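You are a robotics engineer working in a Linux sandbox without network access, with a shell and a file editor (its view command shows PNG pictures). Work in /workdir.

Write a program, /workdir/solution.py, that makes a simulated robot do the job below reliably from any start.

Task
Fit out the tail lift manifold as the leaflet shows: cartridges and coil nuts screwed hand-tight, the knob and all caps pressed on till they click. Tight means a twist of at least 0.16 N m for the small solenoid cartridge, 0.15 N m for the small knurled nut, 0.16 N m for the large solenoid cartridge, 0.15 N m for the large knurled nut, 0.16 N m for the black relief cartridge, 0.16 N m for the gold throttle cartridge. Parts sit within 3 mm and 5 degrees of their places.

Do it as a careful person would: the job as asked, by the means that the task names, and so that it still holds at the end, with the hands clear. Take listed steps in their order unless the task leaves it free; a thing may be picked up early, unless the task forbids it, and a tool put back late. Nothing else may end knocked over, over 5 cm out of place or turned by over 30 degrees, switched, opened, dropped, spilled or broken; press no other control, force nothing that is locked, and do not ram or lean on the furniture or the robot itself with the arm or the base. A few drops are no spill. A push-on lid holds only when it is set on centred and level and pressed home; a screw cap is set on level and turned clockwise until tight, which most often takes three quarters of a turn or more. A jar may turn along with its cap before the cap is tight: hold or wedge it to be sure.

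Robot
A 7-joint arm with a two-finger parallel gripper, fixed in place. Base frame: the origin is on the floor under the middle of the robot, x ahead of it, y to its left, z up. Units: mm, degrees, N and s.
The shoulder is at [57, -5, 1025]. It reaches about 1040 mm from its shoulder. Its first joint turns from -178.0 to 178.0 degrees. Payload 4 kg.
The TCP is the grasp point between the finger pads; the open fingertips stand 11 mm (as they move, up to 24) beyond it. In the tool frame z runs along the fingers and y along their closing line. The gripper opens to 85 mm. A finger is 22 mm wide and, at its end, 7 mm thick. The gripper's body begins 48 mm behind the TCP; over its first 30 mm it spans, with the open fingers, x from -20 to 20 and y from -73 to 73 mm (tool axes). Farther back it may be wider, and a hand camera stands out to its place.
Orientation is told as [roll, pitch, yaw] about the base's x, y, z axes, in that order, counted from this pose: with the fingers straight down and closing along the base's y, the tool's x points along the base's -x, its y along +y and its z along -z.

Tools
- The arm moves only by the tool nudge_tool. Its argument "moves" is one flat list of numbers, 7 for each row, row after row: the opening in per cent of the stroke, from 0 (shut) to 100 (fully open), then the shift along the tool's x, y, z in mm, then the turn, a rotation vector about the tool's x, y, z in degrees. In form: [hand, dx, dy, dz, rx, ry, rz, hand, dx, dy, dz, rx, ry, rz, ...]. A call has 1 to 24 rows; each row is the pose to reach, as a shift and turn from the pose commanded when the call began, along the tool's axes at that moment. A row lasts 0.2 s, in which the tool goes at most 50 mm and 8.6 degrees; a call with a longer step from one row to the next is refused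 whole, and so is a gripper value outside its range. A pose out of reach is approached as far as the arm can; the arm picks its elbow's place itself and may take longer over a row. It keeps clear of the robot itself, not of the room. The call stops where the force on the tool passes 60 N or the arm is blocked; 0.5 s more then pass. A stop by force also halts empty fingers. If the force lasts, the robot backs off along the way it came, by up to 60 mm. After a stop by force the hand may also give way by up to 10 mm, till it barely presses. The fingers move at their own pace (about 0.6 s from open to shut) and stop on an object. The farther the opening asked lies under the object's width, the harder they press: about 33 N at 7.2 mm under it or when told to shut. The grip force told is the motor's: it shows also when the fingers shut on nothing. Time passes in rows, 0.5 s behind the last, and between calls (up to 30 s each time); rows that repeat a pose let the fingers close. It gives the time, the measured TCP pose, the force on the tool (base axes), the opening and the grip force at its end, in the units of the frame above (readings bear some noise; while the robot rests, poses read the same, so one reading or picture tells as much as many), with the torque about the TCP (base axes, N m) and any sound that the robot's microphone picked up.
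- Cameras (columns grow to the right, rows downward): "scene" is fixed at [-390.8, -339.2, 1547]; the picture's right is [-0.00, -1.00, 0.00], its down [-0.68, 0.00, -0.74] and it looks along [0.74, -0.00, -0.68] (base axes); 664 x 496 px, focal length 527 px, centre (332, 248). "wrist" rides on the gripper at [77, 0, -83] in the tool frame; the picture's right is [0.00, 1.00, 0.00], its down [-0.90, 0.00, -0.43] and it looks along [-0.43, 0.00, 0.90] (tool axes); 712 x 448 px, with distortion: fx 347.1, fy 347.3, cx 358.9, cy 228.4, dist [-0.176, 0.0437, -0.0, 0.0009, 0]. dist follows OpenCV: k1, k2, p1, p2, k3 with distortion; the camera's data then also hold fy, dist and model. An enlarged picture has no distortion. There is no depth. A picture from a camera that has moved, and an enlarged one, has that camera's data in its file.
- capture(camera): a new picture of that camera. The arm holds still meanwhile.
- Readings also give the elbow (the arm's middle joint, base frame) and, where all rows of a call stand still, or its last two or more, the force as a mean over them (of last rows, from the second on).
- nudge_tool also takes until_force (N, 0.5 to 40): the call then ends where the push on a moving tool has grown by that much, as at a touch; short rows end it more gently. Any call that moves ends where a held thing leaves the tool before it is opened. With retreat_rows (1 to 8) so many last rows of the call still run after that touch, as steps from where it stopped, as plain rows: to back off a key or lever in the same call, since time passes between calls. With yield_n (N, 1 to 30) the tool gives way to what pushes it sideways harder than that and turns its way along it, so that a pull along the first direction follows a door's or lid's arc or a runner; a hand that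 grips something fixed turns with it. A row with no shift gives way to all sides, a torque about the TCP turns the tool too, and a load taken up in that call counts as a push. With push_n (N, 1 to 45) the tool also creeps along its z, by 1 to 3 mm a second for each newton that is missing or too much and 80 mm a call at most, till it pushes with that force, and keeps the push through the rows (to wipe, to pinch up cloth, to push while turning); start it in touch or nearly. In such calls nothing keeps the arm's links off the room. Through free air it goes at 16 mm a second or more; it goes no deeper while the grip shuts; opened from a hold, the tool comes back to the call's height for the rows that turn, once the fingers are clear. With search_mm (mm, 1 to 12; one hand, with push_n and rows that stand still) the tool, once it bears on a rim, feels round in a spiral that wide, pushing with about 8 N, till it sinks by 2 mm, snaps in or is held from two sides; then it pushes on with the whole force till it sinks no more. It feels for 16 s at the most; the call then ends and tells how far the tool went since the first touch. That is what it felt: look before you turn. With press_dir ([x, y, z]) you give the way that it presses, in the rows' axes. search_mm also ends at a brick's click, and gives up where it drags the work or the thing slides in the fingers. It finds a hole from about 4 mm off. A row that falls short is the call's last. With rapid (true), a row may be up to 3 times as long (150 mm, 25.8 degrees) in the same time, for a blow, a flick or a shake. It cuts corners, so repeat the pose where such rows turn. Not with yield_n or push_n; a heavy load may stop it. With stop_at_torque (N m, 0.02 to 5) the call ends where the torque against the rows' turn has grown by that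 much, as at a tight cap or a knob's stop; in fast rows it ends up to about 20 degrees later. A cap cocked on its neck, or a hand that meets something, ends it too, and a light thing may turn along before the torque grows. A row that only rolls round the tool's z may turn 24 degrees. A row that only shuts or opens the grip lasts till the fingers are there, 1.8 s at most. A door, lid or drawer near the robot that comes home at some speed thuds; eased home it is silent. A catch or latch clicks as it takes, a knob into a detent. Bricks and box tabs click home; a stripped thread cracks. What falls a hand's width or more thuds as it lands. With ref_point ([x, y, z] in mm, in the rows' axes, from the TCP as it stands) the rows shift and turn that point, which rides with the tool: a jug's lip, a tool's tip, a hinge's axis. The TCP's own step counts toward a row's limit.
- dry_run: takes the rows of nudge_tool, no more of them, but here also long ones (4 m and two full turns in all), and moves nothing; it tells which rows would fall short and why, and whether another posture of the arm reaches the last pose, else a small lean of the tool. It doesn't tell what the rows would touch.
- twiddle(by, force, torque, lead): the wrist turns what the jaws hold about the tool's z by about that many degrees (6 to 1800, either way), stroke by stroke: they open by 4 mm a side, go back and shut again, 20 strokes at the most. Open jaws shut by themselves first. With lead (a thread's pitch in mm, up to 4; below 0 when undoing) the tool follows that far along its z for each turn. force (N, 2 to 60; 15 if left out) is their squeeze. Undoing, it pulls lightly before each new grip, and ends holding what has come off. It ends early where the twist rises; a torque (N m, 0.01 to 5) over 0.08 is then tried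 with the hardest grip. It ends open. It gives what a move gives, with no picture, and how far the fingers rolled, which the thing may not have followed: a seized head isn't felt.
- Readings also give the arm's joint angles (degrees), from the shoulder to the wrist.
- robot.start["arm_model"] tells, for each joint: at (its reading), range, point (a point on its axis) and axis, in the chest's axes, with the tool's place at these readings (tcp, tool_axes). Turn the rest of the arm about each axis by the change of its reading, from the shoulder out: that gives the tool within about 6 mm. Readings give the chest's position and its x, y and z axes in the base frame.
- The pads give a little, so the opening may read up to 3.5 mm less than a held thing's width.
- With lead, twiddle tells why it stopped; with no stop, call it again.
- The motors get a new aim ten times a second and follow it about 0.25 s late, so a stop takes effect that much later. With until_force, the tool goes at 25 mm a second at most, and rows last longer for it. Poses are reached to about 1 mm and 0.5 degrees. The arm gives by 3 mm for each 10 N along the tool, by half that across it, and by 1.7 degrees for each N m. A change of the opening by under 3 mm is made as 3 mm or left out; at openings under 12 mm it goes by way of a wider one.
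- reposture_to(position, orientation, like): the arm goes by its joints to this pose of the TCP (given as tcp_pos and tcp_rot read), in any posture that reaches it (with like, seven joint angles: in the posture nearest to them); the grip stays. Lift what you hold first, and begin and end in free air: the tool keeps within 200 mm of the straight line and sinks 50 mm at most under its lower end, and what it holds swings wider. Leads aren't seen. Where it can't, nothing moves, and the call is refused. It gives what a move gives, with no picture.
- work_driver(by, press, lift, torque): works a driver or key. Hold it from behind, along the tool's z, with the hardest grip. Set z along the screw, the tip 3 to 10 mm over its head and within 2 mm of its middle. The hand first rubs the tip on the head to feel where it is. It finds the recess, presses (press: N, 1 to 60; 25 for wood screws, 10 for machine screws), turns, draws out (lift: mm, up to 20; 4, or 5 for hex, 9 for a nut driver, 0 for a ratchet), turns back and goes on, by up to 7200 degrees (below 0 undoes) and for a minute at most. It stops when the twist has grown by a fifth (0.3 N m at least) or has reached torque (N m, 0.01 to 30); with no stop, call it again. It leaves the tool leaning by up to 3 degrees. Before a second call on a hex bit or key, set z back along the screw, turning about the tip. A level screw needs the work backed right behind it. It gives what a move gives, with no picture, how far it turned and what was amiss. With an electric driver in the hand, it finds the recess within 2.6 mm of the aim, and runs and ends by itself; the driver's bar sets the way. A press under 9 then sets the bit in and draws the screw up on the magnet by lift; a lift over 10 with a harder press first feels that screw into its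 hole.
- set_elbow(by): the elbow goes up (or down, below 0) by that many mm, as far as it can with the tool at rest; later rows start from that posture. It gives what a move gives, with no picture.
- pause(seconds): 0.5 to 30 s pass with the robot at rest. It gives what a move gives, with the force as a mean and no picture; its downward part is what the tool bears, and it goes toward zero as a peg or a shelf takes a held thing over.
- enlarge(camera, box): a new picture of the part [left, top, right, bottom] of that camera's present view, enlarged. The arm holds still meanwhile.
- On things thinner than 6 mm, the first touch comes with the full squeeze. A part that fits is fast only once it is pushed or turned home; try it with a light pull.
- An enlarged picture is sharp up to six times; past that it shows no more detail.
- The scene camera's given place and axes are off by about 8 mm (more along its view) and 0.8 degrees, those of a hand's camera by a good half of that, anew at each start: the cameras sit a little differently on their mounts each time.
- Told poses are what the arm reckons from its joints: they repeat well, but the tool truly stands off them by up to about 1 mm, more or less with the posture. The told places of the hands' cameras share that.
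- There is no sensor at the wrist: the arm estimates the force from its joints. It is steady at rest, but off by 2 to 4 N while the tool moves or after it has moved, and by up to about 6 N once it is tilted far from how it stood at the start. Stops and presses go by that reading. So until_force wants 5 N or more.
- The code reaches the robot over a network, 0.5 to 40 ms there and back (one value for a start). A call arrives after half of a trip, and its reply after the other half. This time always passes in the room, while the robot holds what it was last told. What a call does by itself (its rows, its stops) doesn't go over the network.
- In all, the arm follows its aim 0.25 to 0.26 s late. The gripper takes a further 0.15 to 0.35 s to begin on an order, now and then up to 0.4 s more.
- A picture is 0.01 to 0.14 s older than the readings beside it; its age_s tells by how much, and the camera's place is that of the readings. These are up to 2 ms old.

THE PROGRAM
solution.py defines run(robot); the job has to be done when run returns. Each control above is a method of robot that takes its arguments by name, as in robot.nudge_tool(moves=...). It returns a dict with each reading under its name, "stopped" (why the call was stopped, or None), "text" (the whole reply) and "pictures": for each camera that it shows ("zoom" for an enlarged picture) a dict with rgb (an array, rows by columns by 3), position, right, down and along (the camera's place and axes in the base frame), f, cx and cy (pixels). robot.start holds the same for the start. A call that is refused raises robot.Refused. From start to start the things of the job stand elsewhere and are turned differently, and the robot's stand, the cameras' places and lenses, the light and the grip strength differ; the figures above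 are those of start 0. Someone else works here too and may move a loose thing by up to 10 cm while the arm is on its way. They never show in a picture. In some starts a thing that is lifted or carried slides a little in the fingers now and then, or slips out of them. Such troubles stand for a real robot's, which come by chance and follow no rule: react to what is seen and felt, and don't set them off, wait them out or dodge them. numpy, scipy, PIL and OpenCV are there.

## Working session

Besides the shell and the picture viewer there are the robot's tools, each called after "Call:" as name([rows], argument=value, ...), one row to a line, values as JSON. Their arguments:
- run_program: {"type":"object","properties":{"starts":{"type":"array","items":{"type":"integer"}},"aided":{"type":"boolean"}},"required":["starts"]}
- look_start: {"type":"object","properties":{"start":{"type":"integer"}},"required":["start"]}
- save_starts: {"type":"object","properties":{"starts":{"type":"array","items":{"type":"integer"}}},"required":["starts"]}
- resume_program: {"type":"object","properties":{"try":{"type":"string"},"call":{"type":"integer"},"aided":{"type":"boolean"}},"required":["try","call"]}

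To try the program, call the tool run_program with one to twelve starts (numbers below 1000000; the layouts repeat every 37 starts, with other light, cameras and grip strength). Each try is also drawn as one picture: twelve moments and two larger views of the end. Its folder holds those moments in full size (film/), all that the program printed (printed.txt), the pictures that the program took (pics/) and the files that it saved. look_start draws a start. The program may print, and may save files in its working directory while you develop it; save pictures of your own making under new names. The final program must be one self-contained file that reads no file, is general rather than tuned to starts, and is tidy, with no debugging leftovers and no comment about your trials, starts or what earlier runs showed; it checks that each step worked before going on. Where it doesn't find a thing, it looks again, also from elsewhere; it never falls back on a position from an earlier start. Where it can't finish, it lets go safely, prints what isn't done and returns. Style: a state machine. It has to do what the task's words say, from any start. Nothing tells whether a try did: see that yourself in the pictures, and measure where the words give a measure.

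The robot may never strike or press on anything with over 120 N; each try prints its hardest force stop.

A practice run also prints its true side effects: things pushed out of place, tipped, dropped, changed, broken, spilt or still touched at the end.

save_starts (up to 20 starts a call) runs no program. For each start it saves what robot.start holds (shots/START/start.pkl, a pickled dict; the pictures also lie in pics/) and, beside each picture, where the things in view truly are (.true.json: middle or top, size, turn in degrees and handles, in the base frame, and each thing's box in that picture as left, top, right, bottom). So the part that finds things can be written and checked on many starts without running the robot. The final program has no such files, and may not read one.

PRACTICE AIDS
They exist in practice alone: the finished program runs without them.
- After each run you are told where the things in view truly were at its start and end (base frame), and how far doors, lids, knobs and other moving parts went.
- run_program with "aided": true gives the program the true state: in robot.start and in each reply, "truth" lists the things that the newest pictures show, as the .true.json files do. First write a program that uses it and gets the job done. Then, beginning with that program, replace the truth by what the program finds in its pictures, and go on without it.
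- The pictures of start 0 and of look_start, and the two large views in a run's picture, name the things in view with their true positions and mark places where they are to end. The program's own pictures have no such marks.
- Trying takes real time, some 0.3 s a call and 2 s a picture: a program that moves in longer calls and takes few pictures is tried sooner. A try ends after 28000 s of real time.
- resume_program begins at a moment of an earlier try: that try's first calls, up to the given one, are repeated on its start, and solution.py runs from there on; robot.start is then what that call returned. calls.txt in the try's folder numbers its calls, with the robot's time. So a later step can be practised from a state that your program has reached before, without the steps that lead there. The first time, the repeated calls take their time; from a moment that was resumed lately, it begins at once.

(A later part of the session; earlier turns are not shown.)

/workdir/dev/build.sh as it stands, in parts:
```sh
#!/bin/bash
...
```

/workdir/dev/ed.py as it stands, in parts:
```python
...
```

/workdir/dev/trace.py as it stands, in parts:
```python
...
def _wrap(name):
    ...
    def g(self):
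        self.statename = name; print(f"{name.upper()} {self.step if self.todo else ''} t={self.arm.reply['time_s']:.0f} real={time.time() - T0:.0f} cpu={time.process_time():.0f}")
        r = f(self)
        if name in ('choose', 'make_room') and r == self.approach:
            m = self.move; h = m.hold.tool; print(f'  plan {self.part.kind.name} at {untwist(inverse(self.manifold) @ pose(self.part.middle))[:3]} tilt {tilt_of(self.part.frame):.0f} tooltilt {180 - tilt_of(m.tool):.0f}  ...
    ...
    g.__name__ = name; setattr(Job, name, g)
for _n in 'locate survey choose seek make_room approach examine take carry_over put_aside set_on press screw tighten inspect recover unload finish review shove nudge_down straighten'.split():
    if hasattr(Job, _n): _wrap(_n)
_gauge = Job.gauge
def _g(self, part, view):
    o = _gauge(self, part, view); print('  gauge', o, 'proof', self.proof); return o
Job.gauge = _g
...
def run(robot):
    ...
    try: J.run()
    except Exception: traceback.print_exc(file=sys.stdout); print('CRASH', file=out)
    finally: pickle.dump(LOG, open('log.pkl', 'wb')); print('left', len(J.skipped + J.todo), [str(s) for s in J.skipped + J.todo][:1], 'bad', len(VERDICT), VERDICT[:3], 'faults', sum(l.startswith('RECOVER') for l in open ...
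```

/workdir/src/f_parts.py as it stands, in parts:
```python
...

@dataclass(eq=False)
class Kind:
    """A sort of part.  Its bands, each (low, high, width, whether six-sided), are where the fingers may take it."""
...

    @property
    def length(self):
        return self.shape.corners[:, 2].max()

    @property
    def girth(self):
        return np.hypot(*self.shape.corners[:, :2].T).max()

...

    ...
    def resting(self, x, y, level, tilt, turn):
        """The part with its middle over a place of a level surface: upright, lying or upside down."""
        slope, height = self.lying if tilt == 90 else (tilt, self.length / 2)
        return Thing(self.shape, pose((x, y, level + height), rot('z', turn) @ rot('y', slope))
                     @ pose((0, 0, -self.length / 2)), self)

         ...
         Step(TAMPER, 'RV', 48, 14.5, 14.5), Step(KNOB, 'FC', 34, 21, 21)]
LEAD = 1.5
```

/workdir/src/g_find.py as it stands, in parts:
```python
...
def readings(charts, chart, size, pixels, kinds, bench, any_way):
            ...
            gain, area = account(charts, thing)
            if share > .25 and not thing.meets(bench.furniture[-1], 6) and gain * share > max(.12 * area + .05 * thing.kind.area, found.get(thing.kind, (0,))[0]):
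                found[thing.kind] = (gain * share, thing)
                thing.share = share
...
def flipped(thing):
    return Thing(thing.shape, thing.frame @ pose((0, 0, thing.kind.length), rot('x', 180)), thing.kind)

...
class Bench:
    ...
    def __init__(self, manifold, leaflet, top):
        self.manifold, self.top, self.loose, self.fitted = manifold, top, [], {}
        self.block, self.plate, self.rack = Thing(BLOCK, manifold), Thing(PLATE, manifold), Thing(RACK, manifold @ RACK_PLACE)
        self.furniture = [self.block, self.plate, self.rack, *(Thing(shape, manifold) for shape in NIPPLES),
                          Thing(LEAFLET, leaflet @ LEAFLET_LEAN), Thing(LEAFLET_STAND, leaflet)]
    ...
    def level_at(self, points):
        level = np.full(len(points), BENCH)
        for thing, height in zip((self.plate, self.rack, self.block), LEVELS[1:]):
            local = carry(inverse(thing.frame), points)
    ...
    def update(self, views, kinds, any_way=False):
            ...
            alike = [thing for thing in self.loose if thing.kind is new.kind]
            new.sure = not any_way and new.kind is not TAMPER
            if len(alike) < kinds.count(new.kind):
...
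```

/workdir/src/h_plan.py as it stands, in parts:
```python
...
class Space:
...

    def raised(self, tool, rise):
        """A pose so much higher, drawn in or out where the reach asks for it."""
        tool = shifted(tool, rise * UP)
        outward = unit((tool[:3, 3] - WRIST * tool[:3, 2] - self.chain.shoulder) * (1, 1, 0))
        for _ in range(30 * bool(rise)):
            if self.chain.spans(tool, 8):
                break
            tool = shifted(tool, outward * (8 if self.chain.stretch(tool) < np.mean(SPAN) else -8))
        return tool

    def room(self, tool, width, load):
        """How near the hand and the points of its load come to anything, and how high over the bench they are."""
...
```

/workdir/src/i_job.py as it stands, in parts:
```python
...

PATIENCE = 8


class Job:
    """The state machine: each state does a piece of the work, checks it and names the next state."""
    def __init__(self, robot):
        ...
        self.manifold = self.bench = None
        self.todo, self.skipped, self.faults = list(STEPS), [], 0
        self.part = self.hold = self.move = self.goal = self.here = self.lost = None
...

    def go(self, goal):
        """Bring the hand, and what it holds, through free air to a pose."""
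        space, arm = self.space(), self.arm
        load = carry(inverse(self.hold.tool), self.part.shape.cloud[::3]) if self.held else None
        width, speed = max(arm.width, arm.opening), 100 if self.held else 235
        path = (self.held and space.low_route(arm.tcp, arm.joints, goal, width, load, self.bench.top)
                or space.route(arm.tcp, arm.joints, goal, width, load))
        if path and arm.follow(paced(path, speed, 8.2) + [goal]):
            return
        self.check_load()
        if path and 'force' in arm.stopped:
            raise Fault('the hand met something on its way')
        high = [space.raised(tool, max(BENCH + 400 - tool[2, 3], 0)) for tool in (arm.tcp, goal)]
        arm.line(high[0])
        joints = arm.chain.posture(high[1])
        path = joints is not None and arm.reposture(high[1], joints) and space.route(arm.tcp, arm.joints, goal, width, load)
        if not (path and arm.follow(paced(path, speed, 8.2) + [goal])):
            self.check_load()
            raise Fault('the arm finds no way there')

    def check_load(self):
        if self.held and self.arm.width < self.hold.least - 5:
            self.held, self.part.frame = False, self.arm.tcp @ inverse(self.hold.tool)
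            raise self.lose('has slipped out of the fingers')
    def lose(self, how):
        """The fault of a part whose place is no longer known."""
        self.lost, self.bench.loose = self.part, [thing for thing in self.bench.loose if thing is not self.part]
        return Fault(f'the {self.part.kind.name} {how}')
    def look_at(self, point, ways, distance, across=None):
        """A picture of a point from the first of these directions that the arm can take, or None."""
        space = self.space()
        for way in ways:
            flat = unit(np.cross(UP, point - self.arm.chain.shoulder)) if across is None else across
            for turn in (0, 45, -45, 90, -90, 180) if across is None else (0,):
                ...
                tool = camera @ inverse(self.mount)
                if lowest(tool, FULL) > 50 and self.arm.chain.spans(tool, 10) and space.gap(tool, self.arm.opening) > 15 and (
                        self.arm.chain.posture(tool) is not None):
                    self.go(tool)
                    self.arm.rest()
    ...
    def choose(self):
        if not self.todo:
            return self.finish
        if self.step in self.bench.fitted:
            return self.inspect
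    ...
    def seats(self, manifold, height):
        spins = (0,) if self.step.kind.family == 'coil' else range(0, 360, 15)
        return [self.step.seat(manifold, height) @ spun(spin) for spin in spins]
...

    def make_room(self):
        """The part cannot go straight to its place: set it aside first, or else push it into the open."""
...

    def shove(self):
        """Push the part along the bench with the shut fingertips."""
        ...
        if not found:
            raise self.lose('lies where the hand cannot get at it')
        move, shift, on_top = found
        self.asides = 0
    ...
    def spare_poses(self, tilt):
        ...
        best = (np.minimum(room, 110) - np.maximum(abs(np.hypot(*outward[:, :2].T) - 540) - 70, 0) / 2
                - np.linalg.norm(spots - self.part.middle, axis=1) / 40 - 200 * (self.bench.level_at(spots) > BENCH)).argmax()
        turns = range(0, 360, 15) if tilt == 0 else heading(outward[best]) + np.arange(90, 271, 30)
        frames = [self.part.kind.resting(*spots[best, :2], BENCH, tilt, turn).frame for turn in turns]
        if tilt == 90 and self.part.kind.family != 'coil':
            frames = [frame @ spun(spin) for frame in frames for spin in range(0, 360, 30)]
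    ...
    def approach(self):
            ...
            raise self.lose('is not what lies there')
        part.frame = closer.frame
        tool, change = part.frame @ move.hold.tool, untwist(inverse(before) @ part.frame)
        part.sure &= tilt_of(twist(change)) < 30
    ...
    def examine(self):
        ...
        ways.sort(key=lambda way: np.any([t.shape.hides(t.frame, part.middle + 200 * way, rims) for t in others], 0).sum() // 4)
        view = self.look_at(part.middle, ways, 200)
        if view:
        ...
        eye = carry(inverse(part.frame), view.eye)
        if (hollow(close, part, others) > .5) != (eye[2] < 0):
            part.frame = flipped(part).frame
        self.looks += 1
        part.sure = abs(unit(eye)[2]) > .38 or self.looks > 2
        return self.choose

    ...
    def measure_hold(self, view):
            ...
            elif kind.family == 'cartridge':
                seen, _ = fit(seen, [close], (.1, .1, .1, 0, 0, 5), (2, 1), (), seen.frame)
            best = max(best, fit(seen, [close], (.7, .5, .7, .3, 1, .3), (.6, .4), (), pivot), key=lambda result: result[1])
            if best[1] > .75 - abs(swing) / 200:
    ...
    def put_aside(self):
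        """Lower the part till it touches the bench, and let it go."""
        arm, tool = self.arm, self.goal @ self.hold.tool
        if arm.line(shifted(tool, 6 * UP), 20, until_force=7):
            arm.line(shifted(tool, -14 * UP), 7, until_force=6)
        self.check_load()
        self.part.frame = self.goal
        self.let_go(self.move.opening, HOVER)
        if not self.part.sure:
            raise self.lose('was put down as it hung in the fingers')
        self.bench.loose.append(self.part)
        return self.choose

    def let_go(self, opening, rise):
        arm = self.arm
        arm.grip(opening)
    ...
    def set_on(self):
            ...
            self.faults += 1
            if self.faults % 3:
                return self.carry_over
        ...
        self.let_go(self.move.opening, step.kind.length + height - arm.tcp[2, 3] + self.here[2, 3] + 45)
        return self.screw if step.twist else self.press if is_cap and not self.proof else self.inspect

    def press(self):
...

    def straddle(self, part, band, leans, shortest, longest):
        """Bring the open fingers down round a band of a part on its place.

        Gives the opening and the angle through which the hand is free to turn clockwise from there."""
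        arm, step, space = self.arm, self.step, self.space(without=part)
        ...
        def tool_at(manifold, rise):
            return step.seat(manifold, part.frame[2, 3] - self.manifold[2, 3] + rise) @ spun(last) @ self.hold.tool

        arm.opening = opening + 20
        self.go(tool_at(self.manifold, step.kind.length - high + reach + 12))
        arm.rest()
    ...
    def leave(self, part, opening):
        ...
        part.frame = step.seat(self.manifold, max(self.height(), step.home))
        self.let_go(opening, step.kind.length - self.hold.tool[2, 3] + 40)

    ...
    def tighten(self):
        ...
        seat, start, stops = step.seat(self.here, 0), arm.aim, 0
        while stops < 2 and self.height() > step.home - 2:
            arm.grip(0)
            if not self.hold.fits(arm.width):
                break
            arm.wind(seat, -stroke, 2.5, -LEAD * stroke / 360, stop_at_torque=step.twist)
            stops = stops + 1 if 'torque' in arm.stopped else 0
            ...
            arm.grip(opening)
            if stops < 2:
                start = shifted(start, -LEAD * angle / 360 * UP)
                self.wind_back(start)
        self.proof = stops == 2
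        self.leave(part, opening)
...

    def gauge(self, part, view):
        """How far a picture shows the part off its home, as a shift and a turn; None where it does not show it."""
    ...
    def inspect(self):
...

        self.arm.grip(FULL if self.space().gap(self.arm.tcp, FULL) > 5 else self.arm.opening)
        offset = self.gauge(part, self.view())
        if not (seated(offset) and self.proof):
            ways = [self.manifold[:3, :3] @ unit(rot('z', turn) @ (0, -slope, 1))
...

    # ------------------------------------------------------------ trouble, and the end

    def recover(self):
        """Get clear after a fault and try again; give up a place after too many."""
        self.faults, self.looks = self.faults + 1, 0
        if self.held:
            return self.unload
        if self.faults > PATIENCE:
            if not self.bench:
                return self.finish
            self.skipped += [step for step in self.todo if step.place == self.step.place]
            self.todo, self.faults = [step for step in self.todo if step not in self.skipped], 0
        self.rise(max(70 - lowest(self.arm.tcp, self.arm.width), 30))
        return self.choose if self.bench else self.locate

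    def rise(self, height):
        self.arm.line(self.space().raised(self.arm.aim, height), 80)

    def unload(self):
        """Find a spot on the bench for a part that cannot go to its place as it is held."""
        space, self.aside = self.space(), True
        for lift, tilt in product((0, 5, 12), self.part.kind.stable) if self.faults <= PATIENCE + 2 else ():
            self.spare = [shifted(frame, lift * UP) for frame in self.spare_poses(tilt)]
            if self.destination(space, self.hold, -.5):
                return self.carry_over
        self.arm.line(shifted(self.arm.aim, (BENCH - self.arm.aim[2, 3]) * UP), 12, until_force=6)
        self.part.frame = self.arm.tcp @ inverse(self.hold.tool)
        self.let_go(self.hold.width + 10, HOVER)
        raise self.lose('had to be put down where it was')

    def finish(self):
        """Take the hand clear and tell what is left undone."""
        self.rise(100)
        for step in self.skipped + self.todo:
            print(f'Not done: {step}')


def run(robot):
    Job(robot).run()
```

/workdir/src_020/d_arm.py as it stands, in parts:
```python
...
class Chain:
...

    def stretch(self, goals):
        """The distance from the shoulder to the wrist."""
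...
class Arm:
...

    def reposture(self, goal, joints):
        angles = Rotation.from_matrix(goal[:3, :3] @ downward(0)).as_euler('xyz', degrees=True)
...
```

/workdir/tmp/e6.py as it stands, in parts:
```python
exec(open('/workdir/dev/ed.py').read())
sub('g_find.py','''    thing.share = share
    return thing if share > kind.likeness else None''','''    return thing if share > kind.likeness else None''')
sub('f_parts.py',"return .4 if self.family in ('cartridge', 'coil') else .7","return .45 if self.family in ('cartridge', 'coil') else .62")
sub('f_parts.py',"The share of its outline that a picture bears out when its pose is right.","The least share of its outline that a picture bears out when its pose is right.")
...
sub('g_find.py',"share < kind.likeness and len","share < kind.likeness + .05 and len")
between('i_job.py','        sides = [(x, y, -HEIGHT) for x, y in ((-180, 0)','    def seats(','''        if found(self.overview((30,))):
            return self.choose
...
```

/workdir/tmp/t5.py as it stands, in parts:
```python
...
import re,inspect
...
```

```bash
cd /workdir; grep -h '^    hollow' runs/02[0-3]_start*/out.txt | awk '{printf "%.1f\n",$2}' | sort | uniq -c | tr '\n' ' '; rm -rf src_023; cp -r src src_023; cat > tmp/e1.py <<'E'
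exec(open('/workdir/dev/ed.py').read())
# ---- bounds
between('i_job.py','PATIENCE = 8','class Job','''PATIENCE = 8        # faults after which a place is given up
STAMINA = 100       # states after which it is given up all the same
SHIFT = 9000        # seconds after which the whole job is


''')
between('i_job.py','        self.todo, self.skipped, self.faults = list','    @property\n    def step','''        self.todo, self.skipped = list(ORDER), []
        self.part = self.hold = self.move = self.goal = self.here = self.lost = None
        self.held = self.aside = self.proof = False
        self.spare = []
        self.states = self.faults = self.looks = self.asides = 0

    def run(self):
        state = self.locate
        while state:
            self.states += 1
            try:
                if self.states % STAMINA == 0:
                    self.faults = max(self.faults, PATIENCE)
                    raise Fault('the work does not get on')
                state = state()
            except (Fault, self.robot.Refused, ValueError, IndexError, cv2.error) as fault:
                print(f'{self.step if self.bench and self.todo else "manifold"}: {fault}')
                state = None if state == self.finish else self.recover
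        for step in dict.fromkeys(self.skipped + self.todo):
            print(f'Not done: {step}')

''')
between('i_job.py','    def recover(self)','    def rise','''    def recover(self):
        """Get clear after a fault and try again; give up a place after too many."""
        self.faults, self.looks = self.faults + 1, 0
        if self.held:
            return self.unload
        if self.faults > PATIENCE:
            if not (self.bench and self.todo):
                return self.finish
            self.skipped += [step for step in self.todo if step.place == self.step.place]
            self.move_on([step for step in self.todo if step not in self.skipped])
        self.rise(max(70 - lowest(self.arm.tcp, self.arm.width), 30))
        return self.choose if self.bench else self.locate

    def move_on(self, todo):
        self.todo = todo
        self.states = self.faults = self.looks = self.asides = 0

''')
between('i_job.py','    def unload(self)','def run(robot)','''    def unload(self):
        """Find a spot on the bench for a part that cannot go to its place as it is held."""
        space, self.aside, tilts = self.space(), True, self.part.kind.stable
        tilts += (TOPPLING, 180) * (0 in tilts)
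        for lift, tilt in product((0, 5, 12), tilts) if self.faults <= PATIENCE + 2 else ():
            self.spare = [shifted(frame, lift * UP) for frame in self.spare_poses(tilt)]
            if self.destination(space, self.hold, -.5):
                return self.carry_over
        self.held = False
        self.arm.line(shifted(self.arm.aim, (BENCH - self.arm.aim[2, 3]) * UP), 12, until_force=6)
        self.part.frame = self.arm.tcp @ inverse(self.hold.tool)
        self.let_go(self.hold.width + 10, HOVER)
        raise self.lose('had to be put down where it was')

    def finish(self):
        """Take the hand clear."""
        self.rise(100)


''')
sub('i_job.py','''        if not self.todo:
            return self.finish
        if self.step in''','''        if not self.todo or self.arm.reply['time_s'] > SHIFT:
            return self.finish
        if self.step in''')
sub('i_job.py','if self.faults % 3:','if int(self.faults) % 3:')
sub('i_job.py','''        while stops < 2 and self.height() > step.home - 2:
            arm.grip(0)
            if not self.hold.fits(arm.width):
                break
''','''        for _ in range(12):
            arm.grip(0)
            if not self.hold.fits(arm.width):
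                break
''')
sub('i_job.py','''            if stops < 2:
                start = shifted(start, -LEAD * angle / 360 * UP)
                self.wind_back(start)
''','''            if stops == 2 or self.height() < step.home - 2:
                break
            start = shifted(start, -LEAD * angle / 360 * UP)
            self.wind_back(start)
''')
sub('f_parts.py','LEAD = 1.5','''# The coils come up a second time, because tightening a nut may drag the coil under it round.
ORDER = STEPS[:-2] + [step for step in STEPS if step.kind.family == 'coil'] + STEPS[-2:]
LEAD = 1.5''')
# ---- rising by leaning, and getting out of a jam
between('h_plan.py','    def raised(self','    def room(self','''    def raised(self, tool, rise):
        """A pose so much higher, leant in or out where the reach asks for it."""
        tool = shifted(tool, rise * UP)
        for _ in range(40 * bool(rise)):
            if self.chain.spans(tool, 8):
                break
            tool = self.leant(tool, tool[:3, 3], 5 if self.chain.stretch(tool) > np.mean(SPAN) else -5)
        return tool

''')
between('i_job.py','    def go(self, goal)','    def check_load','''    def go(self, goal):
        """Bring the hand, and what it holds, through free air to a pose."""
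        space, arm = self.space(), self.arm
        load = carry(inverse(self.hold.tool), self.part.shape.cloud[::3]) if self.held else None
        width, speed = max(arm.width, arm.opening), 100 if self.held else 235
        if not self.held and abs(arm.joints[2]) > 40:
            arm.raise_elbow()
        path = (self.held and space.low_route(arm.tcp, arm.joints, goal, width, load, self.bench.top)
                or space.route(arm.tcp, arm.joints, goal, width, load))
        if path and arm.follow(paced(path, speed, 8.2) + [goal]):
            return
        self.check_load()
        if path and 'force' in arm.stopped:
            raise Fault('the hand met something on its way')
        high = space.raised(goal, max(BENCH + 400 - goal[2, 3], 0))
        joints = arm.chain.posture(high)
        path = (joints is not None and arm.heave(BENCH + 400) and arm.reposture(high, joints)
                and space.route(arm.tcp, arm.joints, goal, width, load))
        if not (path and arm.follow(paced(path, speed, 8.2) + [goal])):
            self.check_load()
            raise Fault('the arm finds no way there')

''')
sub('d_arm.py','    def reposture(self','''    def raise_elbow(self):
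        self.call('set_elbow', self.aim, by=300)

    def heave(self, height):
        """Lift the hand to a height from the shoulder alone, which works whatever the wrist's posture."""
        tools = self.chain.forward(self.joints - np.outer(np.arange(0, 60, 2), np.eye(7)[1]))[0]
        count = np.argmax(np.r_[tools[:-1, 2, 3] >= height, True])
        if count:
            self.follow(paced([self.aim, *tools[1:count + 1]], 150, 8))
        return self.tcp[2, 3] > height - 60

    def reposture(self''')
sub('i_job.py','''                if lowest(tool, FULL) > 50 and self.arm.chain.spans(tool, 10) and space.gap(tool, self.arm.opening) > 15 and (
                        self.arm.chain.posture(tool) is not None):
''','''                free = lowest(tool, FULL) > 50 and chain.spans(tool, 10) and space.gap(tool, self.arm.opening) > 15
                joints = chain.posture(tool) if free else None
                if joints is not None and (across is not None or chain.plain(joints)):
''')
sub('i_job.py','''        space = self.space()
        for way in ways:
            flat = unit(np.cross(UP, point - self.arm.chain.shoulder))''','''        space, chain = self.space(), self.arm.chain
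        for way in ways:
            flat = unit(np.cross(UP, point - chain.shoulder))''')
sub('d_arm.py','    def stretch(self','''    def plain(self, joints):
        """Whether the wrist is bent the usual way, with room to spare in all joints."""
        return self.room(joints) > 15 and joints[5] > 12 and abs(joints[4]) < 100

    def stretch(self''')
# ---- turning over
sub('f_parts.py','''        slope, height = self.lying if tilt == 90 else (tilt, self.length / 2)
''','''        slope, height = self.lying if tilt == 90 else (tilt, abs(rot('y', tilt)[2]) @ (self.lying[1], 0, self.length / 2))
''')
sub('f_parts.py','upright, lying or upside down."""','upright, lying, toppling or upside down."""')
sub('f_parts.py','''@dataclass(eq=False)
class Kind''','''TOPPLING = 108      # a tilt from which a part that was upside down drops on to its side


@dataclass(eq=False)
class Kind''')
between('i_job.py','    def make_room(self)','    def shove','''    def plan_aside(self):
        """Choose how to bring the part to a free spot of the bench; False where there is no way."""
        space, self.aside, kind = self.space(), True, self.part.kind
        for tilt in (TOPPLING, 180) if tilt_of(self.part.frame) > 135 and 0 in kind.stable else kind.stable:
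            self.spare = self.spare_poses(tilt)
            if self.plan(space):
                return True
        return False

    def make_room(self):
        """The part cannot go straight to its place: set it aside first, or else push it into the open."""
        self.faults += .5
        if self.faults > PATIENCE:
            raise Fault('the part lies where the hand cannot take it')
        return self.approach if self.asides < 4 and self.plan_aside() else self.shove

    def clear_round(self):
        """Set aside one of the parts that hem this one in."""
        hemmed, tree = self.part, cKDTree(self.part.cloud)
        gaps = {thing: tree.query(thing.cloud)[0].min() for thing in self.bench.loose if thing is not hemmed}
        for self.part in sorted(gaps, key=gaps.get):
            if gaps[self.part] < 45 and self.plan_aside():
                return self.approach
        self.part = hemmed
        raise self.lose('lies where the hand cannot get at it')

''')
sub('i_job.py','''            raise self.lose('lies where the hand cannot get at it')
        move, shift''','''            return self.clear_round
        move, shift''')
sub('i_job.py','''        if tilt == 90 and self.part.kind.family != 'coil':''','''        if tilt % 180 and self.part.kind.family != 'coil':''')
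sub('i_job.py','range(0, 360, 15) if tilt == 0 else heading','range(0, 360, 15) if tilt % 180 == 0 else heading')
sub('i_job.py','(self.bench.level_at(spots) > BENCH)','(self.bench.level_at(spots) != BENCH)')
sub('i_job.py','''        self.part.frame = self.goal
        self.let_go(self.move.opening, HOVER)
        if not self.part.sure:
            raise self.lose('was put down as it hung in the fingers')
        self.bench.loose.append(self.part)
''','''        part.frame = self.goal
        if abs(tilt_of(self.goal) - TOPPLING) < 5:
            part.frame = part.kind.resting(*part.middle[:2], BENCH, 90, heading(self.goal[:3, 2])).frame
        self.let_go(self.move.opening, HOVER)
        if not part.sure:
            raise self.lose('was put down as it hung in the fingers')
        part.sure, self.looks = False, 0
        self.bench.loose.append(part)
''')
sub('i_job.py','''        arm, tool = self.arm, self.goal @ self.hold.tool
''','''        arm, part, tool = self.arm, self.part, self.goal @ self.hold.tool
''')
sub('i_job.py','''        part.frame = closer.frame
        tool, change''','''        turned = closer.frame[:3, 2] @ before[:3, 2] < -.7 and part.kind.family != 'cartridge'
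        part.frame = (flipped(closer) if turned else closer).frame
        tool, change''')
sub('g_find.py',"pose((0, 0, thing.kind.length), rot('x', 180))","pose((0, 0, thing.kind.length), rot('y', 180))")
sub('i_job.py','''        if (hollow(close, part, others) > .5) != (eye[2] < 0):
            part.frame = flipped(part).frame
        self.looks += 1
        part.sure = abs(unit(eye)[2]) > .38 or self.looks > 2
''','''        mouth = hollow(close, part, others)
        if (mouth > .5) != (eye[2] < 0):
            part.frame = flipped(part).frame
        self.looks += 1
        part.sure = abs(unit(eye)[2]) > .38 and abs(mouth - .5) > .15 or self.looks > 2
''')
sub('i_job.py','''        view = self.look_at(part.middle, ways, 200)''','''        view = self.look_at(part.middle, ways[self.looks % 3:], 200)''')
sub('i_job.py','''        self.lost, self.bench.loose = self.part''','''        self.bench.tumbled.add(self.part.kind)
        self.lost, self.bench.loose = self.part''')
sub('g_find.py','''        self.manifold, self.top, self.loose, self.fitted = manifold, top, [], {}
''','''        self.manifold, self.top, self.loose, self.fitted = manifold, top, [], {}
        self.tumbled = {TAMPER}     # the kinds that may be lying any way up
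''')
sub('g_find.py','new.sure = not any_way and new.kind is not TAMPER','new.sure = not any_way and new.kind not in self.tumbled')
# ---- false finds
sub('g_find.py','''        level = np.full(len(points), BENCH)
''','''        """The height of what a part would rest on at each point; 0 behind the leaflet."""
        x, y, _ = carry(inverse(self.furniture[-1].frame), points).T
        level = np.where((abs(x) < 225) & (y > 0), 0, BENCH)
''')
sub('g_find.py','''            if share > .25 and not thing.meets(bench.furniture[-1], 6) and gain * share > max(.12 * area + .05 * thing.kind.area, found.get(thing.kind, (0,))[0]):
''','''            if (share > .56 * thing.kind.likeness and bench.level_at(thing.middle[None])[0]
                    and gain * share > max(.12 * area + .05 * thing.kind.area, found.get(thing.kind, (0,))[0])):
''')
sub('i_job.py','''                seen, _ = fit(seen, [close], (.1, .1, .1, 0, 0, 5), (2, 1), (), seen.frame)
''','''                seen, _ = max((fit(Thing(kind.shape, seen.frame @ spun(spin), kind), [close], (.1, .1, .1, 0, 0, 5), (2, 1), (),
                                   seen.frame) for spin in (0, 20, -20)), key=lambda result: result[1])
''')
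# ---- nuts and coils
sub('i_job.py',"spins = (0,) if self.step.kind.family == 'coil'","spins = (1,) if self.step.kind.family == 'coil'")
sub('i_job.py','''        return self.screw if step.twist else self.press if is_cap and not self.proof else self.inspect
''','''        if step.twist:
            return self.try_thread if step.kind.family == 'nut' else self.screw
        return self.press if is_cap and not self.proof else self.inspect

    def try_thread(self):
        """A nut that has sunk home without a turn has missed its thread: it is the wrong way up."""
        part = self.bench.fitted[self.step]
        self.open_wide()
        offset = self.gauge(part, self.view())
        if offset is None or offset[2] > 2.5:
            return self.screw
        part.frame = flipped(part).frame
        self.faults += 1
        return self.take_off

    def take_off(self):
        """Count a part that does not sit right among the loose ones again."""
        self.part = self.bench.fitted.pop(self.step)
        self.part.sure = True
        self.bench.loose.append(self.part)
        return self.choose

    def open_wide(self):
        self.arm.grip(FULL if self.space().gap(self.arm.tcp, FULL) > 5 else self.arm.opening)
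''')
sub('i_job.py','    def gauge(self, part, view)','''    def align(self):
        """Turn a coil on its stem till its plug points to the leaflet; a nut on it is tried again afterwards."""
        arm, step, part = self.arm, self.step, self.bench.fitted[self.step]
        angle = 1 - heading((inverse(self.manifold) @ part.frame)[:3, 0])
        opening, _ = self.straddle(part, (step.kind.length / 2 + 8, *step.kind.head[1:]), (0, 15, -15), 30, 60, .5)
        arm.grip(0)
        arm.wind(step.seat(self.here, 0), angle, 1, 0, stop_at_torque=.25)
        self.leave(part, opening)
        self.todo[1:1] = [nut for nut in self.above if nut not in self.todo]
        self.proof = False
        return self.inspect

    def gauge(self, part, view)''')
sub('i_job.py','''    def straddle(self, part, band, leans, shortest, longest):
        """Bring the open fingers down round a band of a part on its place.

        Gives the opening and the angle through which the hand is free to turn clockwise from there."""''','''    def straddle(self, part, band, leans, shortest, longest, lead=1.):
        """Bring the open fingers down round a band of a part on its place.

        Gives the opening and the angle through which the hand is free to turn; that share of it lies clockwise."""''')
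sub('i_job.py','''            return step.seat(manifold, part.frame[2, 3] - self.manifold[2, 3] + rise) @ spun(last) @ self.hold.tool
''','''            height = part.frame[2, 3] - self.manifold[2, 3] + rise
            return step.seat(manifold, height) @ spun(first + lead * (last - first)) @ self.hold.tool
''')
sub('i_job.py','''        self.go(tool_at(self.manifold, step.kind.length - high + reach + 12))''','''        self.go(tool_at(self.manifold, step.kind.length - high + reach + 12 + 15 * len(self.above)))''')
sub('i_job.py','''        self.let_go(opening, step.kind.length - self.hold.tool[2, 3] + 40)''','''        self.let_go(opening, step.kind.length - self.hold.tool[2, 3] + 40 + 15 * len(self.above))''')
sub('i_job.py','''    @property
    def lying_about''','''    @property
    def above(self):
        """The steps already done whose parts sit on top of this one's."""
        return [step for step in self.bench.fitted if step.place == self.step.place and step.home > self.step.home]

    @property
    def lying_about''')
between('i_job.py','        self.arm.grip(FULL if self.space().gap(self.arm.tcp, FULL) > 5 else self.arm.opening)\n        offset = self.gauge(part, self.view())\n        if not (seated','    # ------------------------------------------------------------ trouble','''        self.open_wide()
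        offset = None if family == 'coil' else self.gauge(part, self.view())
        if not (seated(offset) and self.proof):
            slopes = (-.15, 0, .15, .3, .5) if family == 'coil' else (1, .6, .3)
            ways = [self.manifold[:3, :3] @ unit(rot('z', turn) @ (0, -slope, 1))
                    for slope in slopes for turn in (0, 30, -30, 60, -60)]
            view = self.look_at(part.middle, ways, 190)
            offset = self.gauge(part, view) if view else offset
        if (seated(offset) and family in ('spacer', 'coil')
                or self.proof and (offset is None or seated(offset) or self.faults > PATIENCE / 2)):
            self.move_on(self.todo[1:])
            return self.choose
        self.faults += 1
        if family == 'coil' and offset is not None and seated(offset * (1, 1, 1, 1, 0)) and self.faults < 4:
            return self.align
        if self.above:
            print(f'{step}: it may not sit quite right')
            self.move_on(self.todo[1:])
            return self.choose
        if self.faults > PATIENCE:
            raise Fault('the part does not go home')
        if offset is None:
            self.part = self.bench.fitted.pop(step)
            raise self.lose('is not on its place')
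        if step.twist and (self.proof or offset[2] < step.rests - step.home - 1.5):
            return self.screw if offset[2] > 1 else self.tighten
        if family == 'cap' and (self.proof or offset[3] < 6 and self.faults < 3):
            return self.press
        return self.take_off

''')
# ---- dev
sub('/workdir/dev/trace.py',"review shove nudge_down straighten'","shove clear_round try_thread take_off align'")
sub('/workdir/dev/trace.py',"if name in ('choose', 'make_room') and","if name in ('choose', 'make_room', 'clear_round') and")
sub('/workdir/dev/trace.py',"        self.statename = name; print(","        if time.time() - T0 > 3300: raise KeyboardInterrupt('watchdog')\n        self.statename = name; print(")
sub('/workdir/dev/trace.py',"    except Exception: traceback","    except (Exception, KeyboardInterrupt): traceback")
sub('/workdir/dev/trace.py',"        r = f(self)\n","        try: r = f(self)\n        except (ValueError, IndexError, cv2.error): traceback.print_exc(file=sys.stdout); raise\n")
sub('/workdir/dev/trace.py',"    o = _gauge(self, part, view); print('  gauge', o, 'proof', self.proof); return o","    o = _gauge(self, part, view); print('  gauge', o, 'proof', self.proof, [(round(wrap(t['yaw'] - heading(self.manifold[:3, 0]))), t['tilt']) for t in LOG[-1]['truth'] or [] if t['name'] == part.kind.name and part.kind.family == 'coil'] or ''); return o")
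E
python tmp/e1.py && dev/build.sh dev/trace.py dev/drop.py
```

```text
     15 0.0       5 0.2      10 0.3       1 0.4       1 0.6       9 0.7       7 0.8       2 0.9      33 1.0 unused []
unknown attrs set()
2504 solution.py
```

```bash
cd /workdir; cat > tmp/e2.py <<'E'
exec(open('/workdir/dev/ed.py').read())
sub('i_job.py',"        opening, _ = self.straddle(part, (step.kind.length / 2 + 8,","        opening, arc = self.straddle(part, (step.kind.length / 2 + 8,")
sub('i_job.py',"arm.wind(step.seat(self.here, 0), angle, 1, 0, stop_at_torque=.25)","arm.wind(step.seat(self.here, 0), np.clip(angle, -arc / 2, arc / 2), 1, 0, stop_at_torque=.25)")
E
python tmp/e2.py; cat > dev/flip.py <<'E'

import random
RND = random.Random(); _survey = Job.survey; _seats = Job.seats; _insp = Job.inspect; SKEW = dict(on=True)
def _sv(self):
    r = _survey(self); RND.seed(int(self.robot.start['pictures']['wrist']['rgb'].sum()))
    big = RND.random() < .5; cap = RND.choice([0, 1, 3, 6])
    self.todo = [STEPS[i] for i in [cap] + ([10, 12, 14, 16, 14] if big else [9, 11, 13, 15, 13])]
    for t in self.bench.loose:
        if t.kind in (STEPS[cap].kind, self.todo[4].kind): t.frame = flipped(t).frame
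    return r
def _se(self, manifold, height):
    return [f @ spun(-8) for f in _seats(self, manifold, height)] if self.step.kind.family == 'coil' else _seats(self, manifold, height)
def _in(self):
    if self.step.kind.family == 'coil' and SKEW.pop('on', False):
        self.open_wide(); self.move_on(self.todo[1:]); return self.choose
    return _insp(self)
_sv.__name__ = 'survey'; Job.survey = _sv; Job.seats = _se; _in.__name__ = 'inspect'; Job.inspect = _in
E
dev/build.sh dev/trace.py dev/flip.py
```

```text
unused []
unknown attrs set()
2497 solution.py
```

Call:
run_program(starts=[2,6,18,19,20,22], aided=true)

```text
start 2: the program ran to its end; ended at 912 s after 438 calls; force stops 0; side effects: none; picture: runs/024_start2/film.png
truly, at the start (base frame, mm): small coil spacer middle [617.0, -271.0, 744.0], turned 48.0 degrees; small valve coil middle [785.0, 22.0, 760.0], turned -174.0 degrees; large coil spacer middle [285.0, -220.0, 744.0], turned -137.0 degrees; large valve coil middle [555.0, -61.0, 765.0], turned -147.0 degrees; small solenoid cartridge middle [656.0, -15.0, 753.0], turned 139.0 degrees; small knurled nut middle [501.0, -95.0, 747.0], turned 39.0 degrees; large solenoid cartridge middle [617.0, 80.0, 758.0], turned -176.0 degrees; large knurled nut middle [499.0, -473.0, 747.0], turned -18.0 degrees; black relief cartridge middle [346.0, -299.0, 757.0], turned 15.0 degrees; gold throttle cartridge middle [668.0, -144.0, 781.0], turned 26.0 degrees; orange tamper cap middle [441.0, -172.0, 752.0], turned -68.0 degrees; green throttle knob middle [207.0, -630.0, 749.0], turned 52.0 degrees; red port cap middle [138.0, -522.0, 748.0], turned 40.0 degrees; yellow port cap middle [244.0, -367.0, 748.0], turned 30.0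 degrees; yellow port cap middle [262.0, -527.0, 748.0], turned 100.0 degrees; black port cap middle [134.0, -466.0, 748.0], turned 104.0 degrees
truly, at the end (base frame, mm): small coil spacer middle [510.0, -319.0, 827.0], turned 65.0 degrees; small valve coil middle [514.0, -323.0, 851.0], turned -138.0 degrees; large coil spacer middle [285.0, -220.0, 744.0], turned -137.0 degrees; large valve coil middle [555.0, -61.0, 765.0], turned -147.0 degrees; small solenoid cartridge middle [510.0, -319.0, 828.0], turned 151.0 degrees; small knurled nut middle [510.0, -319.0, 878.0], turned -70.0 degrees; large solenoid cartridge middle [617.0, 80.0, 758.0], turned -176.0 degrees; large knurled nut middle [499.0, -473.0, 747.0], turned -18.0 degrees; black relief cartridge middle [346.0, -299.0, 757.0], turned 15.0 degrees; gold throttle cartridge middle [668.0, -144.0, 781.0], turned 26.0 degrees; orange tamper cap middle [441.0, -172.0, 752.0], turned -68.0 degrees; green throttle knob middle [207.0, -630.0, 749.0], turned 52.0 degrees; red port cap middle [138.0, -522.0, 748.0], turned 40.0 degrees; yellow port cap middle [244.0, -367.0, 748.0], turned 30.0 degrees; yellow port cap middle [262.0, -527.0, 748.0], turned 100.0 degrees; black port cap middle [134.0, -466.0, 748.0], turned 104.0 degrees
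left 0 [] bad 15 ['P:red port cap:[-340.6 -255.8  -77. ] 0 0', 'A1:yellow port cap:[-206.3  -72.5  -77. ] 0 0', 'B1:yellow port cap:[-178.   -44.2  -77. ] 0 0'] faults 3 t=912 real=557

start 6: the program ran to its end; ended at 1063 s after 539 calls; force stops 0; side effects: none; picture: runs/024_start6/film.png
truly, at the start (base frame, mm): small coil spacer middle [513.0, -81.0, 744.0], turned 40.0 degrees; small valve coil middle [456.0, -100.0, 760.0], turned 45.0 degrees; large coil spacer middle [737.0, -41.0, 744.0], turned 71.0 degrees; large valve coil middle [468.0, -2.0, 765.0], turned -35.0 degrees; small solenoid cartridge middle [337.0, -91.0, 753.0], turned 47.0 degrees; small knurled nut middle [622.0, -316.0, 747.0], turned 94.0 degrees; large solenoid cartridge middle [613.0, -49.0, 758.0], turned 85.0 degrees; large knurled nut middle [381.0, -186.0, 747.0], turned -152.0 degrees; black relief cartridge middle [425.0, -441.0, 757.0], turned 1.0 degrees; gold throttle cartridge middle [272.0, -219.0, 753.0], turned 3.0 degrees; orange tamper cap middle [-46.0, -495.0, 752.0], turned -33.0 degrees; green throttle knob middle [116.0, -639.0, 749.0], turned -26.0 degrees; red port cap middle [503.0, -393.0, 748.0], turned -52.0 degrees; yellow port cap middle [210.0, -624.0, 748.0], turned -96.0 degrees; yellow port cap middle [21.0, -625.0, 748.0], turned 60.0 degrees; black port cap middle [-6.0, -405.0, 748.0], turned -38.0 degrees
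truly, at the end (base frame, mm): small coil spacer middle [513.0, -81.0, 744.0], turned 40.0 degrees; small valve coil middle [456.0, -100.0, 760.0], turned 45.0 degrees; large valve coil middle [393.0, -373.0, 856.0], turned -140.0 degrees; small solenoid cartridge middle [337.0, -91.0, 753.0], turned 47.0 degrees; small knurled nut middle [622.0, -316.0, 747.0], turned 94.0 degrees; large solenoid cartridge middle [390.0, -368.0, 833.0], turned -60.0 degrees; large knurled nut middle [390.0, -368.0, 888.0], turned 19.0 degrees; black relief cartridge middle [425.0, -441.0, 757.0], turned 1.0 degrees; gold throttle cartridge middle [272.0, -219.0, 753.0], turned 3.0 degrees; orange tamper cap middle [-46.0, -495.0, 752.0], turned -33.0 degrees; green throttle knob middle [116.0, -639.0, 749.0], turned -26.0 degrees; red port cap middle [503.0, -393.0, 748.0], turned -52.0 degrees; yellow port cap middle [210.0, -624.0, 748.0], turned -96.0 degrees; yellow port cap middle [21.0, -625.0, 748.0], turned 60.0 degrees; black port cap middle [93.0, -517.0, 748.0], turned -176.0 degrees; yellow port cap middle [146.0, -293.0, 748.0], turned -166.0 degrees
left 1 ['black port cap at M'] bad 15 ['P:red port cap:[  95.1 -127.9  -77. ] 0 0', 'A1:yellow port cap:[-169.6 -330.7  -77. ] 0 0', 'B1:yellow port cap:[-141.3 -302.4  -77. ] 0 0'] faults 1 t=1063 real=671

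start 18: the program ran to its end; ended at 963 s after 554 calls; force stops 0; side effects: none; picture: runs/024_start18/film.png
truly, at the start (base frame, mm): small coil spacer middle [459.0, 28.0, 744.0], turned 170.0 degrees; small valve coil middle [549.0, 59.0, 760.0], turned 62.0 degrees; large coil spacer middle [670.0, -173.0, 744.0], turned -142.0 degrees; large valve coil middle [450.0, -100.0, 765.0], turned 9.0 degrees; small solenoid cartridge middle [811.0, -232.0, 753.0], turned 22.0 degrees; small knurled nut middle [299.0, -183.0, 747.0], turned -60.0 degrees; large solenoid cartridge middle [615.0, 138.0, 758.0], turned -7.0 degrees; large knurled nut middle [361.0, -124.0, 747.0], turned 11.0 degrees; black relief cartridge middle [631.0, -22.0, 757.0], turned 132.0 degrees; gold throttle cartridge middle [321.0, -265.0, 753.0], turned 157.0 degrees; orange tamper cap middle [149.0, -311.0, 752.0], turned 48.0 degrees; green throttle knob middle [46.0, -413.0, 749.0], turned -101.0 degrees; red port cap middle [156.0, -397.0, 748.0], turned 137.0 degrees; yellow port cap middle [65.0, -636.0, 748.0], turned 2.0 degrees; yellow port cap middle [333.0, -509.0, 748.0], turned 145.0 degrees; black port cap middle [22.0, -530.0, 748.0], turned -130.0 degrees
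truly, at the end (base frame, mm): small coil spacer middle [510.0, -248.0, 827.0], turned 137.0 degrees; small valve coil middle [514.0, -253.0, 851.0], turned -144.0 degrees; large coil spacer middle [670.0, -173.0, 744.0], turned -142.0 degrees; large valve coil middle [450.0, -100.0, 765.0], turned 9.0 degrees; small solenoid cartridge middle [510.0, -248.0, 828.0], turned 0.0 degrees; small knurled nut middle [510.0, -248.0, 879.0], turned 21.0 degrees; large solenoid cartridge middle [615.0, 138.0, 758.0], turned -7.0 degrees; large knurled nut middle [361.0, -124.0, 747.0], turned 11.0 degrees; black relief cartridge middle [631.0, -22.0, 757.0], turned 132.0 degrees; gold throttle cartridge middle [321.0, -265.0, 753.0], turned 157.0 degrees; orange tamper cap middle [149.0, -311.0, 752.0], turned 48.0 degrees; green throttle knob middle [46.0, -413.0, 749.0], turned -101.0 degrees; red port cap middle [156.0, -397.0, 748.0], turned 137.0 degrees; yellow port cap middle [162.0, -503.0, 748.0], turned 78.0 degrees; yellow port cap middle [450.0, -223.0, 825.0], turned -78.0 degrees; black port cap middle [22.0, -530.0, 748.0], turned -130.0 degrees
left 2 ['small knurled nut at SV1'] bad 12 ['P:red port cap:[-322.3 -202.3  -77. ] 0 -0', 'M:black port cap:[-371.4 -250.4  -77. ] 0 0', 'FC:gold throttle cartridge:[-40.5 131.1 -54. ] 79 -0'] faults 6 t=963 real=658

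start 19: the program ran to its end; ended at 1144 s after 566 calls; force stops 0; side effects: none; picture: runs/024_start19/film.png
truly, at the start (base frame, mm): small coil spacer middle [458.0, 143.0, 744.0], turned 179.0 degrees; small valve coil middle [523.0, 400.0, 760.0], turned -86.0 degrees; large coil spacer middle [771.0, 441.0, 744.0], turned -21.0 degrees; large valve coil middle [472.0, 234.0, 765.0], turned 47.0 degrees; small solenoid cartridge middle [536.0, 339.0, 753.0], turned 42.0 degrees; small knurled nut middle [495.0, 494.0, 747.0], turned -100.0 degrees; large solenoid cartridge middle [375.0, 432.0, 758.0], turned 23.0 degrees; large knurled nut middle [422.0, 342.0, 747.0], turned 84.0 degrees; black relief cartridge middle [543.0, 574.0, 757.0], turned -37.0 degrees; gold throttle cartridge middle [442.0, 582.0, 753.0], turned -52.0 degrees; orange tamper cap middle [506.0, -339.0, 752.0], turned 60.0 degrees; green throttle knob middle [438.0, 27.0, 749.0], turned 174.0 degrees; red port cap middle [512.0, -28.0, 748.0], turned 164.0 degrees; yellow port cap middle [619.0, -125.0, 748.0], turned -38.0 degrees; yellow port cap middle [669.0, -128.0, 748.0], turned -49.0 degrees; black port cap middle [491.0, -216.0, 748.0], turned -174.0 degrees
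truly, at the end (base frame, mm): small coil spacer middle [458.0, 143.0, 744.0], turned 179.0 degrees; small valve coil middle [523.0, 400.0, 760.0], turned -86.0 degrees; large valve coil middle [641.0, 115.0, 856.0], turned -93.0 degrees; small solenoid cartridge middle [536.0, 339.0, 753.0], turned 42.0 degrees; small knurled nut middle [495.0, 494.0, 747.0], turned -100.0 degrees; large solenoid cartridge middle [636.0, 115.0, 833.0], turned -165.0 degrees; large knurled nut middle [636.0, 115.0, 888.0], turned 172.0 degrees; black relief cartridge middle [543.0, 574.0, 757.0], turned -37.0 degrees; gold throttle cartridge middle [442.0, 582.0, 753.0], turned -52.0 degrees; orange tamper cap middle [506.0, -339.0, 752.0], turned 60.0 degrees; green throttle knob middle [438.0, 27.0, 749.0], turned 174.0 degrees; red port cap middle [512.0, -28.0, 748.0], turned 164.0 degrees; yellow port cap middle [619.0, -125.0, 748.0], turned -38.0 degrees; yellow port cap middle [669.0, -128.0, 748.0], turned -49.0 degrees; black port cap middle [491.0, -216.0, 748.0], turned -174.0 degrees; yellow port cap middle [489.0, 75.0, 748.0], turned 50.0 degrees
left 0 [] bad 14 ['P:red port cap:[ -64.9 -227.   -77. ] 0 -0', 'A1:yellow port cap:[  42.1 -284.   -77. ] 0 0', 'B1:yellow port cap:[  42.2 -244.   -77. ] 0 0'] faults 0 t=1144 real=758

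start 20: the program ran to its end; ended at 892 s after 400 calls; force stops 0; side effects: none; picture: runs/024_start20/film.png
truly, at the start (base frame, mm): small coil spacer middle [685.0, 41.0, 744.0], turned -157.0 degrees; small valve coil middle [779.0, -143.0, 760.0], turned 18.0 degrees; large coil spacer middle [575.0, -309.0, 744.0], turned -136.0 degrees; large valve coil middle [595.0, 102.0, 765.0], turned -93.0 degrees; small solenoid cartridge middle [774.0, 98.0, 753.0], turned 89.0 degrees; small knurled nut middle [553.0, -32.0, 747.0], turned -127.0 degrees; large solenoid cartridge middle [472.0, 44.0, 758.0], turned 172.0 degrees; large knurled nut middle [308.0, -247.0, 747.0], turned -34.0 degrees; black relief cartridge middle [627.0, -205.0, 757.0], turned 132.0 degrees; gold throttle cartridge middle [326.0, -49.0, 752.0], turned 22.0 degrees; orange tamper cap middle [391.0, -164.0, 752.0], turned 68.0 degrees; green throttle knob middle [86.0, -403.0, 749.0], turned 173.0 degrees; red port cap middle [146.0, -533.0, 748.0], turned 131.0 degrees; yellow port cap middle [379.0, -505.0, 748.0], turned -147.0 degrees; yellow port cap middle [316.0, -613.0, 748.0], turned 168.0 degrees; black port cap middle [316.0, -448.0, 748.0], turned 92.0 degrees
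truly, at the end (base frame, mm): small coil spacer middle [685.0, 41.0, 744.0], turned -157.0 degrees; large valve coil middle [500.0, -267.0, 856.0], turned -138.0 degrees; small knurled nut middle [553.0, -32.0, 747.0], turned -127.0 degrees; large solenoid cartridge middle [496.0, -262.0, 833.0], turned -40.0 degrees; large knurled nut middle [496.0, -262.0, 888.0], turned 14.0 degrees; gold throttle cartridge middle [326.0, -49.0, 752.0], turned 22.0 degrees; orange tamper cap middle [391.0, -164.0, 752.0], turned 68.0 degrees; green throttle knob middle [86.0, -403.0, 749.0], turned 173.0 degrees; red port cap middle [513.0, -160.0, 825.0], turned 165.0 degrees; yellow port cap middle [379.0, -505.0, 748.0], turned -147.0 degrees; yellow port cap middle [316.0, -613.0, 748.0], turned 168.0 degrees; black port cap middle [316.0, -448.0, 748.0], turned 92.0 degrees; yellow port cap middle [247.0, -486.0, 748.0], turned -81.0 degrees; yellow port cap middle [259.0, -597.0, 748.0], turned -58.0 degrees; blue port cap middle [339.0, -533.0, 748.0], turned -133.0 degrees; manifold leaflet middle [635.0, -463.0, 873.0], turned -140.0 degrees
left 0 [] bad 13 ['A1:yellow port cap:[-106.6 -317.   -77. ] 0 -0', 'B1:yellow port cap:[ -78.3 -288.7  -77. ] 0 -0', 'M:black port cap:[-113.1 -203.4  -77. ] 0 -0'] faults 1 t=892 real=603

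start 22: the program ran to its end; ended at 1121 s after 570 calls; force stops 0; side effects: none; picture: runs/024_start22/film.png
truly, at the start (base frame, mm): small coil spacer middle [629.0, -70.0, 744.0], turned 120.0 degrees; small valve coil middle [609.0, 39.0, 760.0], turned -169.0 degrees; large coil spacer middle [607.0, -239.0, 744.0], turned 97.0 degrees; large valve coil middle [229.0, -212.0, 765.0], turned 91.0 degrees; small solenoid cartridge middle [514.0, -10.0, 753.0], turned 4.0 degrees; small knurled nut middle [376.0, -99.0, 747.0], turned 18.0 degrees; large solenoid cartridge middle [472.0, -158.0, 758.0], turned -59.0 degrees; large knurled nut middle [540.0, -281.0, 747.0], turned 28.0 degrees; black relief cartridge middle [501.0, -353.0, 757.0], turned -40.0 degrees; gold throttle cartridge middle [354.0, -237.0, 753.0], turned -73.0 degrees; orange tamper cap middle [-15.0, -618.0, 752.0], turned 42.0 degrees; green throttle knob middle [104.0, -387.0, 749.0], turned -4.0 degrees; red port cap middle [388.0, -463.0, 748.0], turned -105.0 degrees; yellow port cap middle [-15.0, -497.0, 748.0], turned 94.0 degrees; yellow port cap middle [214.0, -344.0, 748.0], turned 127.0 degrees; black port cap middle [189.0, -310.0, 748.0], turned -82.0 degrees
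truly, at the end (base frame, mm): small valve coil middle [609.0, 39.0, 760.0], turned -169.0 degrees; large valve coil middle [358.0, -408.0, 856.0], turned -136.0 degrees; small solenoid cartridge middle [514.0, -10.0, 753.0], turned 4.0 degrees; large solenoid cartridge middle [354.0, -404.0, 833.0], turned 90.0 degrees; large knurled nut middle [354.0, -404.0, 888.0], turned -46.0 degrees; black relief cartridge middle [501.0, -353.0, 757.0], turned -40.0 degrees; orange tamper cap middle [-15.0, -618.0, 752.0], turned 42.0 degrees; green throttle knob middle [104.0, -387.0, 749.0], turned -4.0 degrees; red port cap middle [388.0, -463.0, 748.0], turned -105.0 degrees; yellow port cap middle [-15.0, -497.0, 748.0], turned 94.0 degrees; yellow port cap middle [214.0, -344.0, 748.0], turned 127.0 degrees; black port cap middle [189.0, -310.0, 748.0], turned -82.0 degrees; yellow port cap middle [62.0, -428.0, 748.0], turned -94.0 degrees; yellow port cap middle [344.0, -330.0, 825.0], turned 156.0 degrees; blue port cap middle [-44.0, -708.0, 748.0], turned 155.0 degrees; manifold leaflet middle [514.0, -607.0, 873.0], turned -151.0 degrees
left 1 ['large knurled nut at SV2'] bad 14 ['P:red port cap:[  17.4 -160.9  -77. ] 0 0', 'A1:yellow port cap:[-128.3  -13.6  -77. ] 0 -0', 'B1:yellow port cap:[-100.    14.7  -77. ] 0 -0'] faults 5 t=1122 real=696
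```

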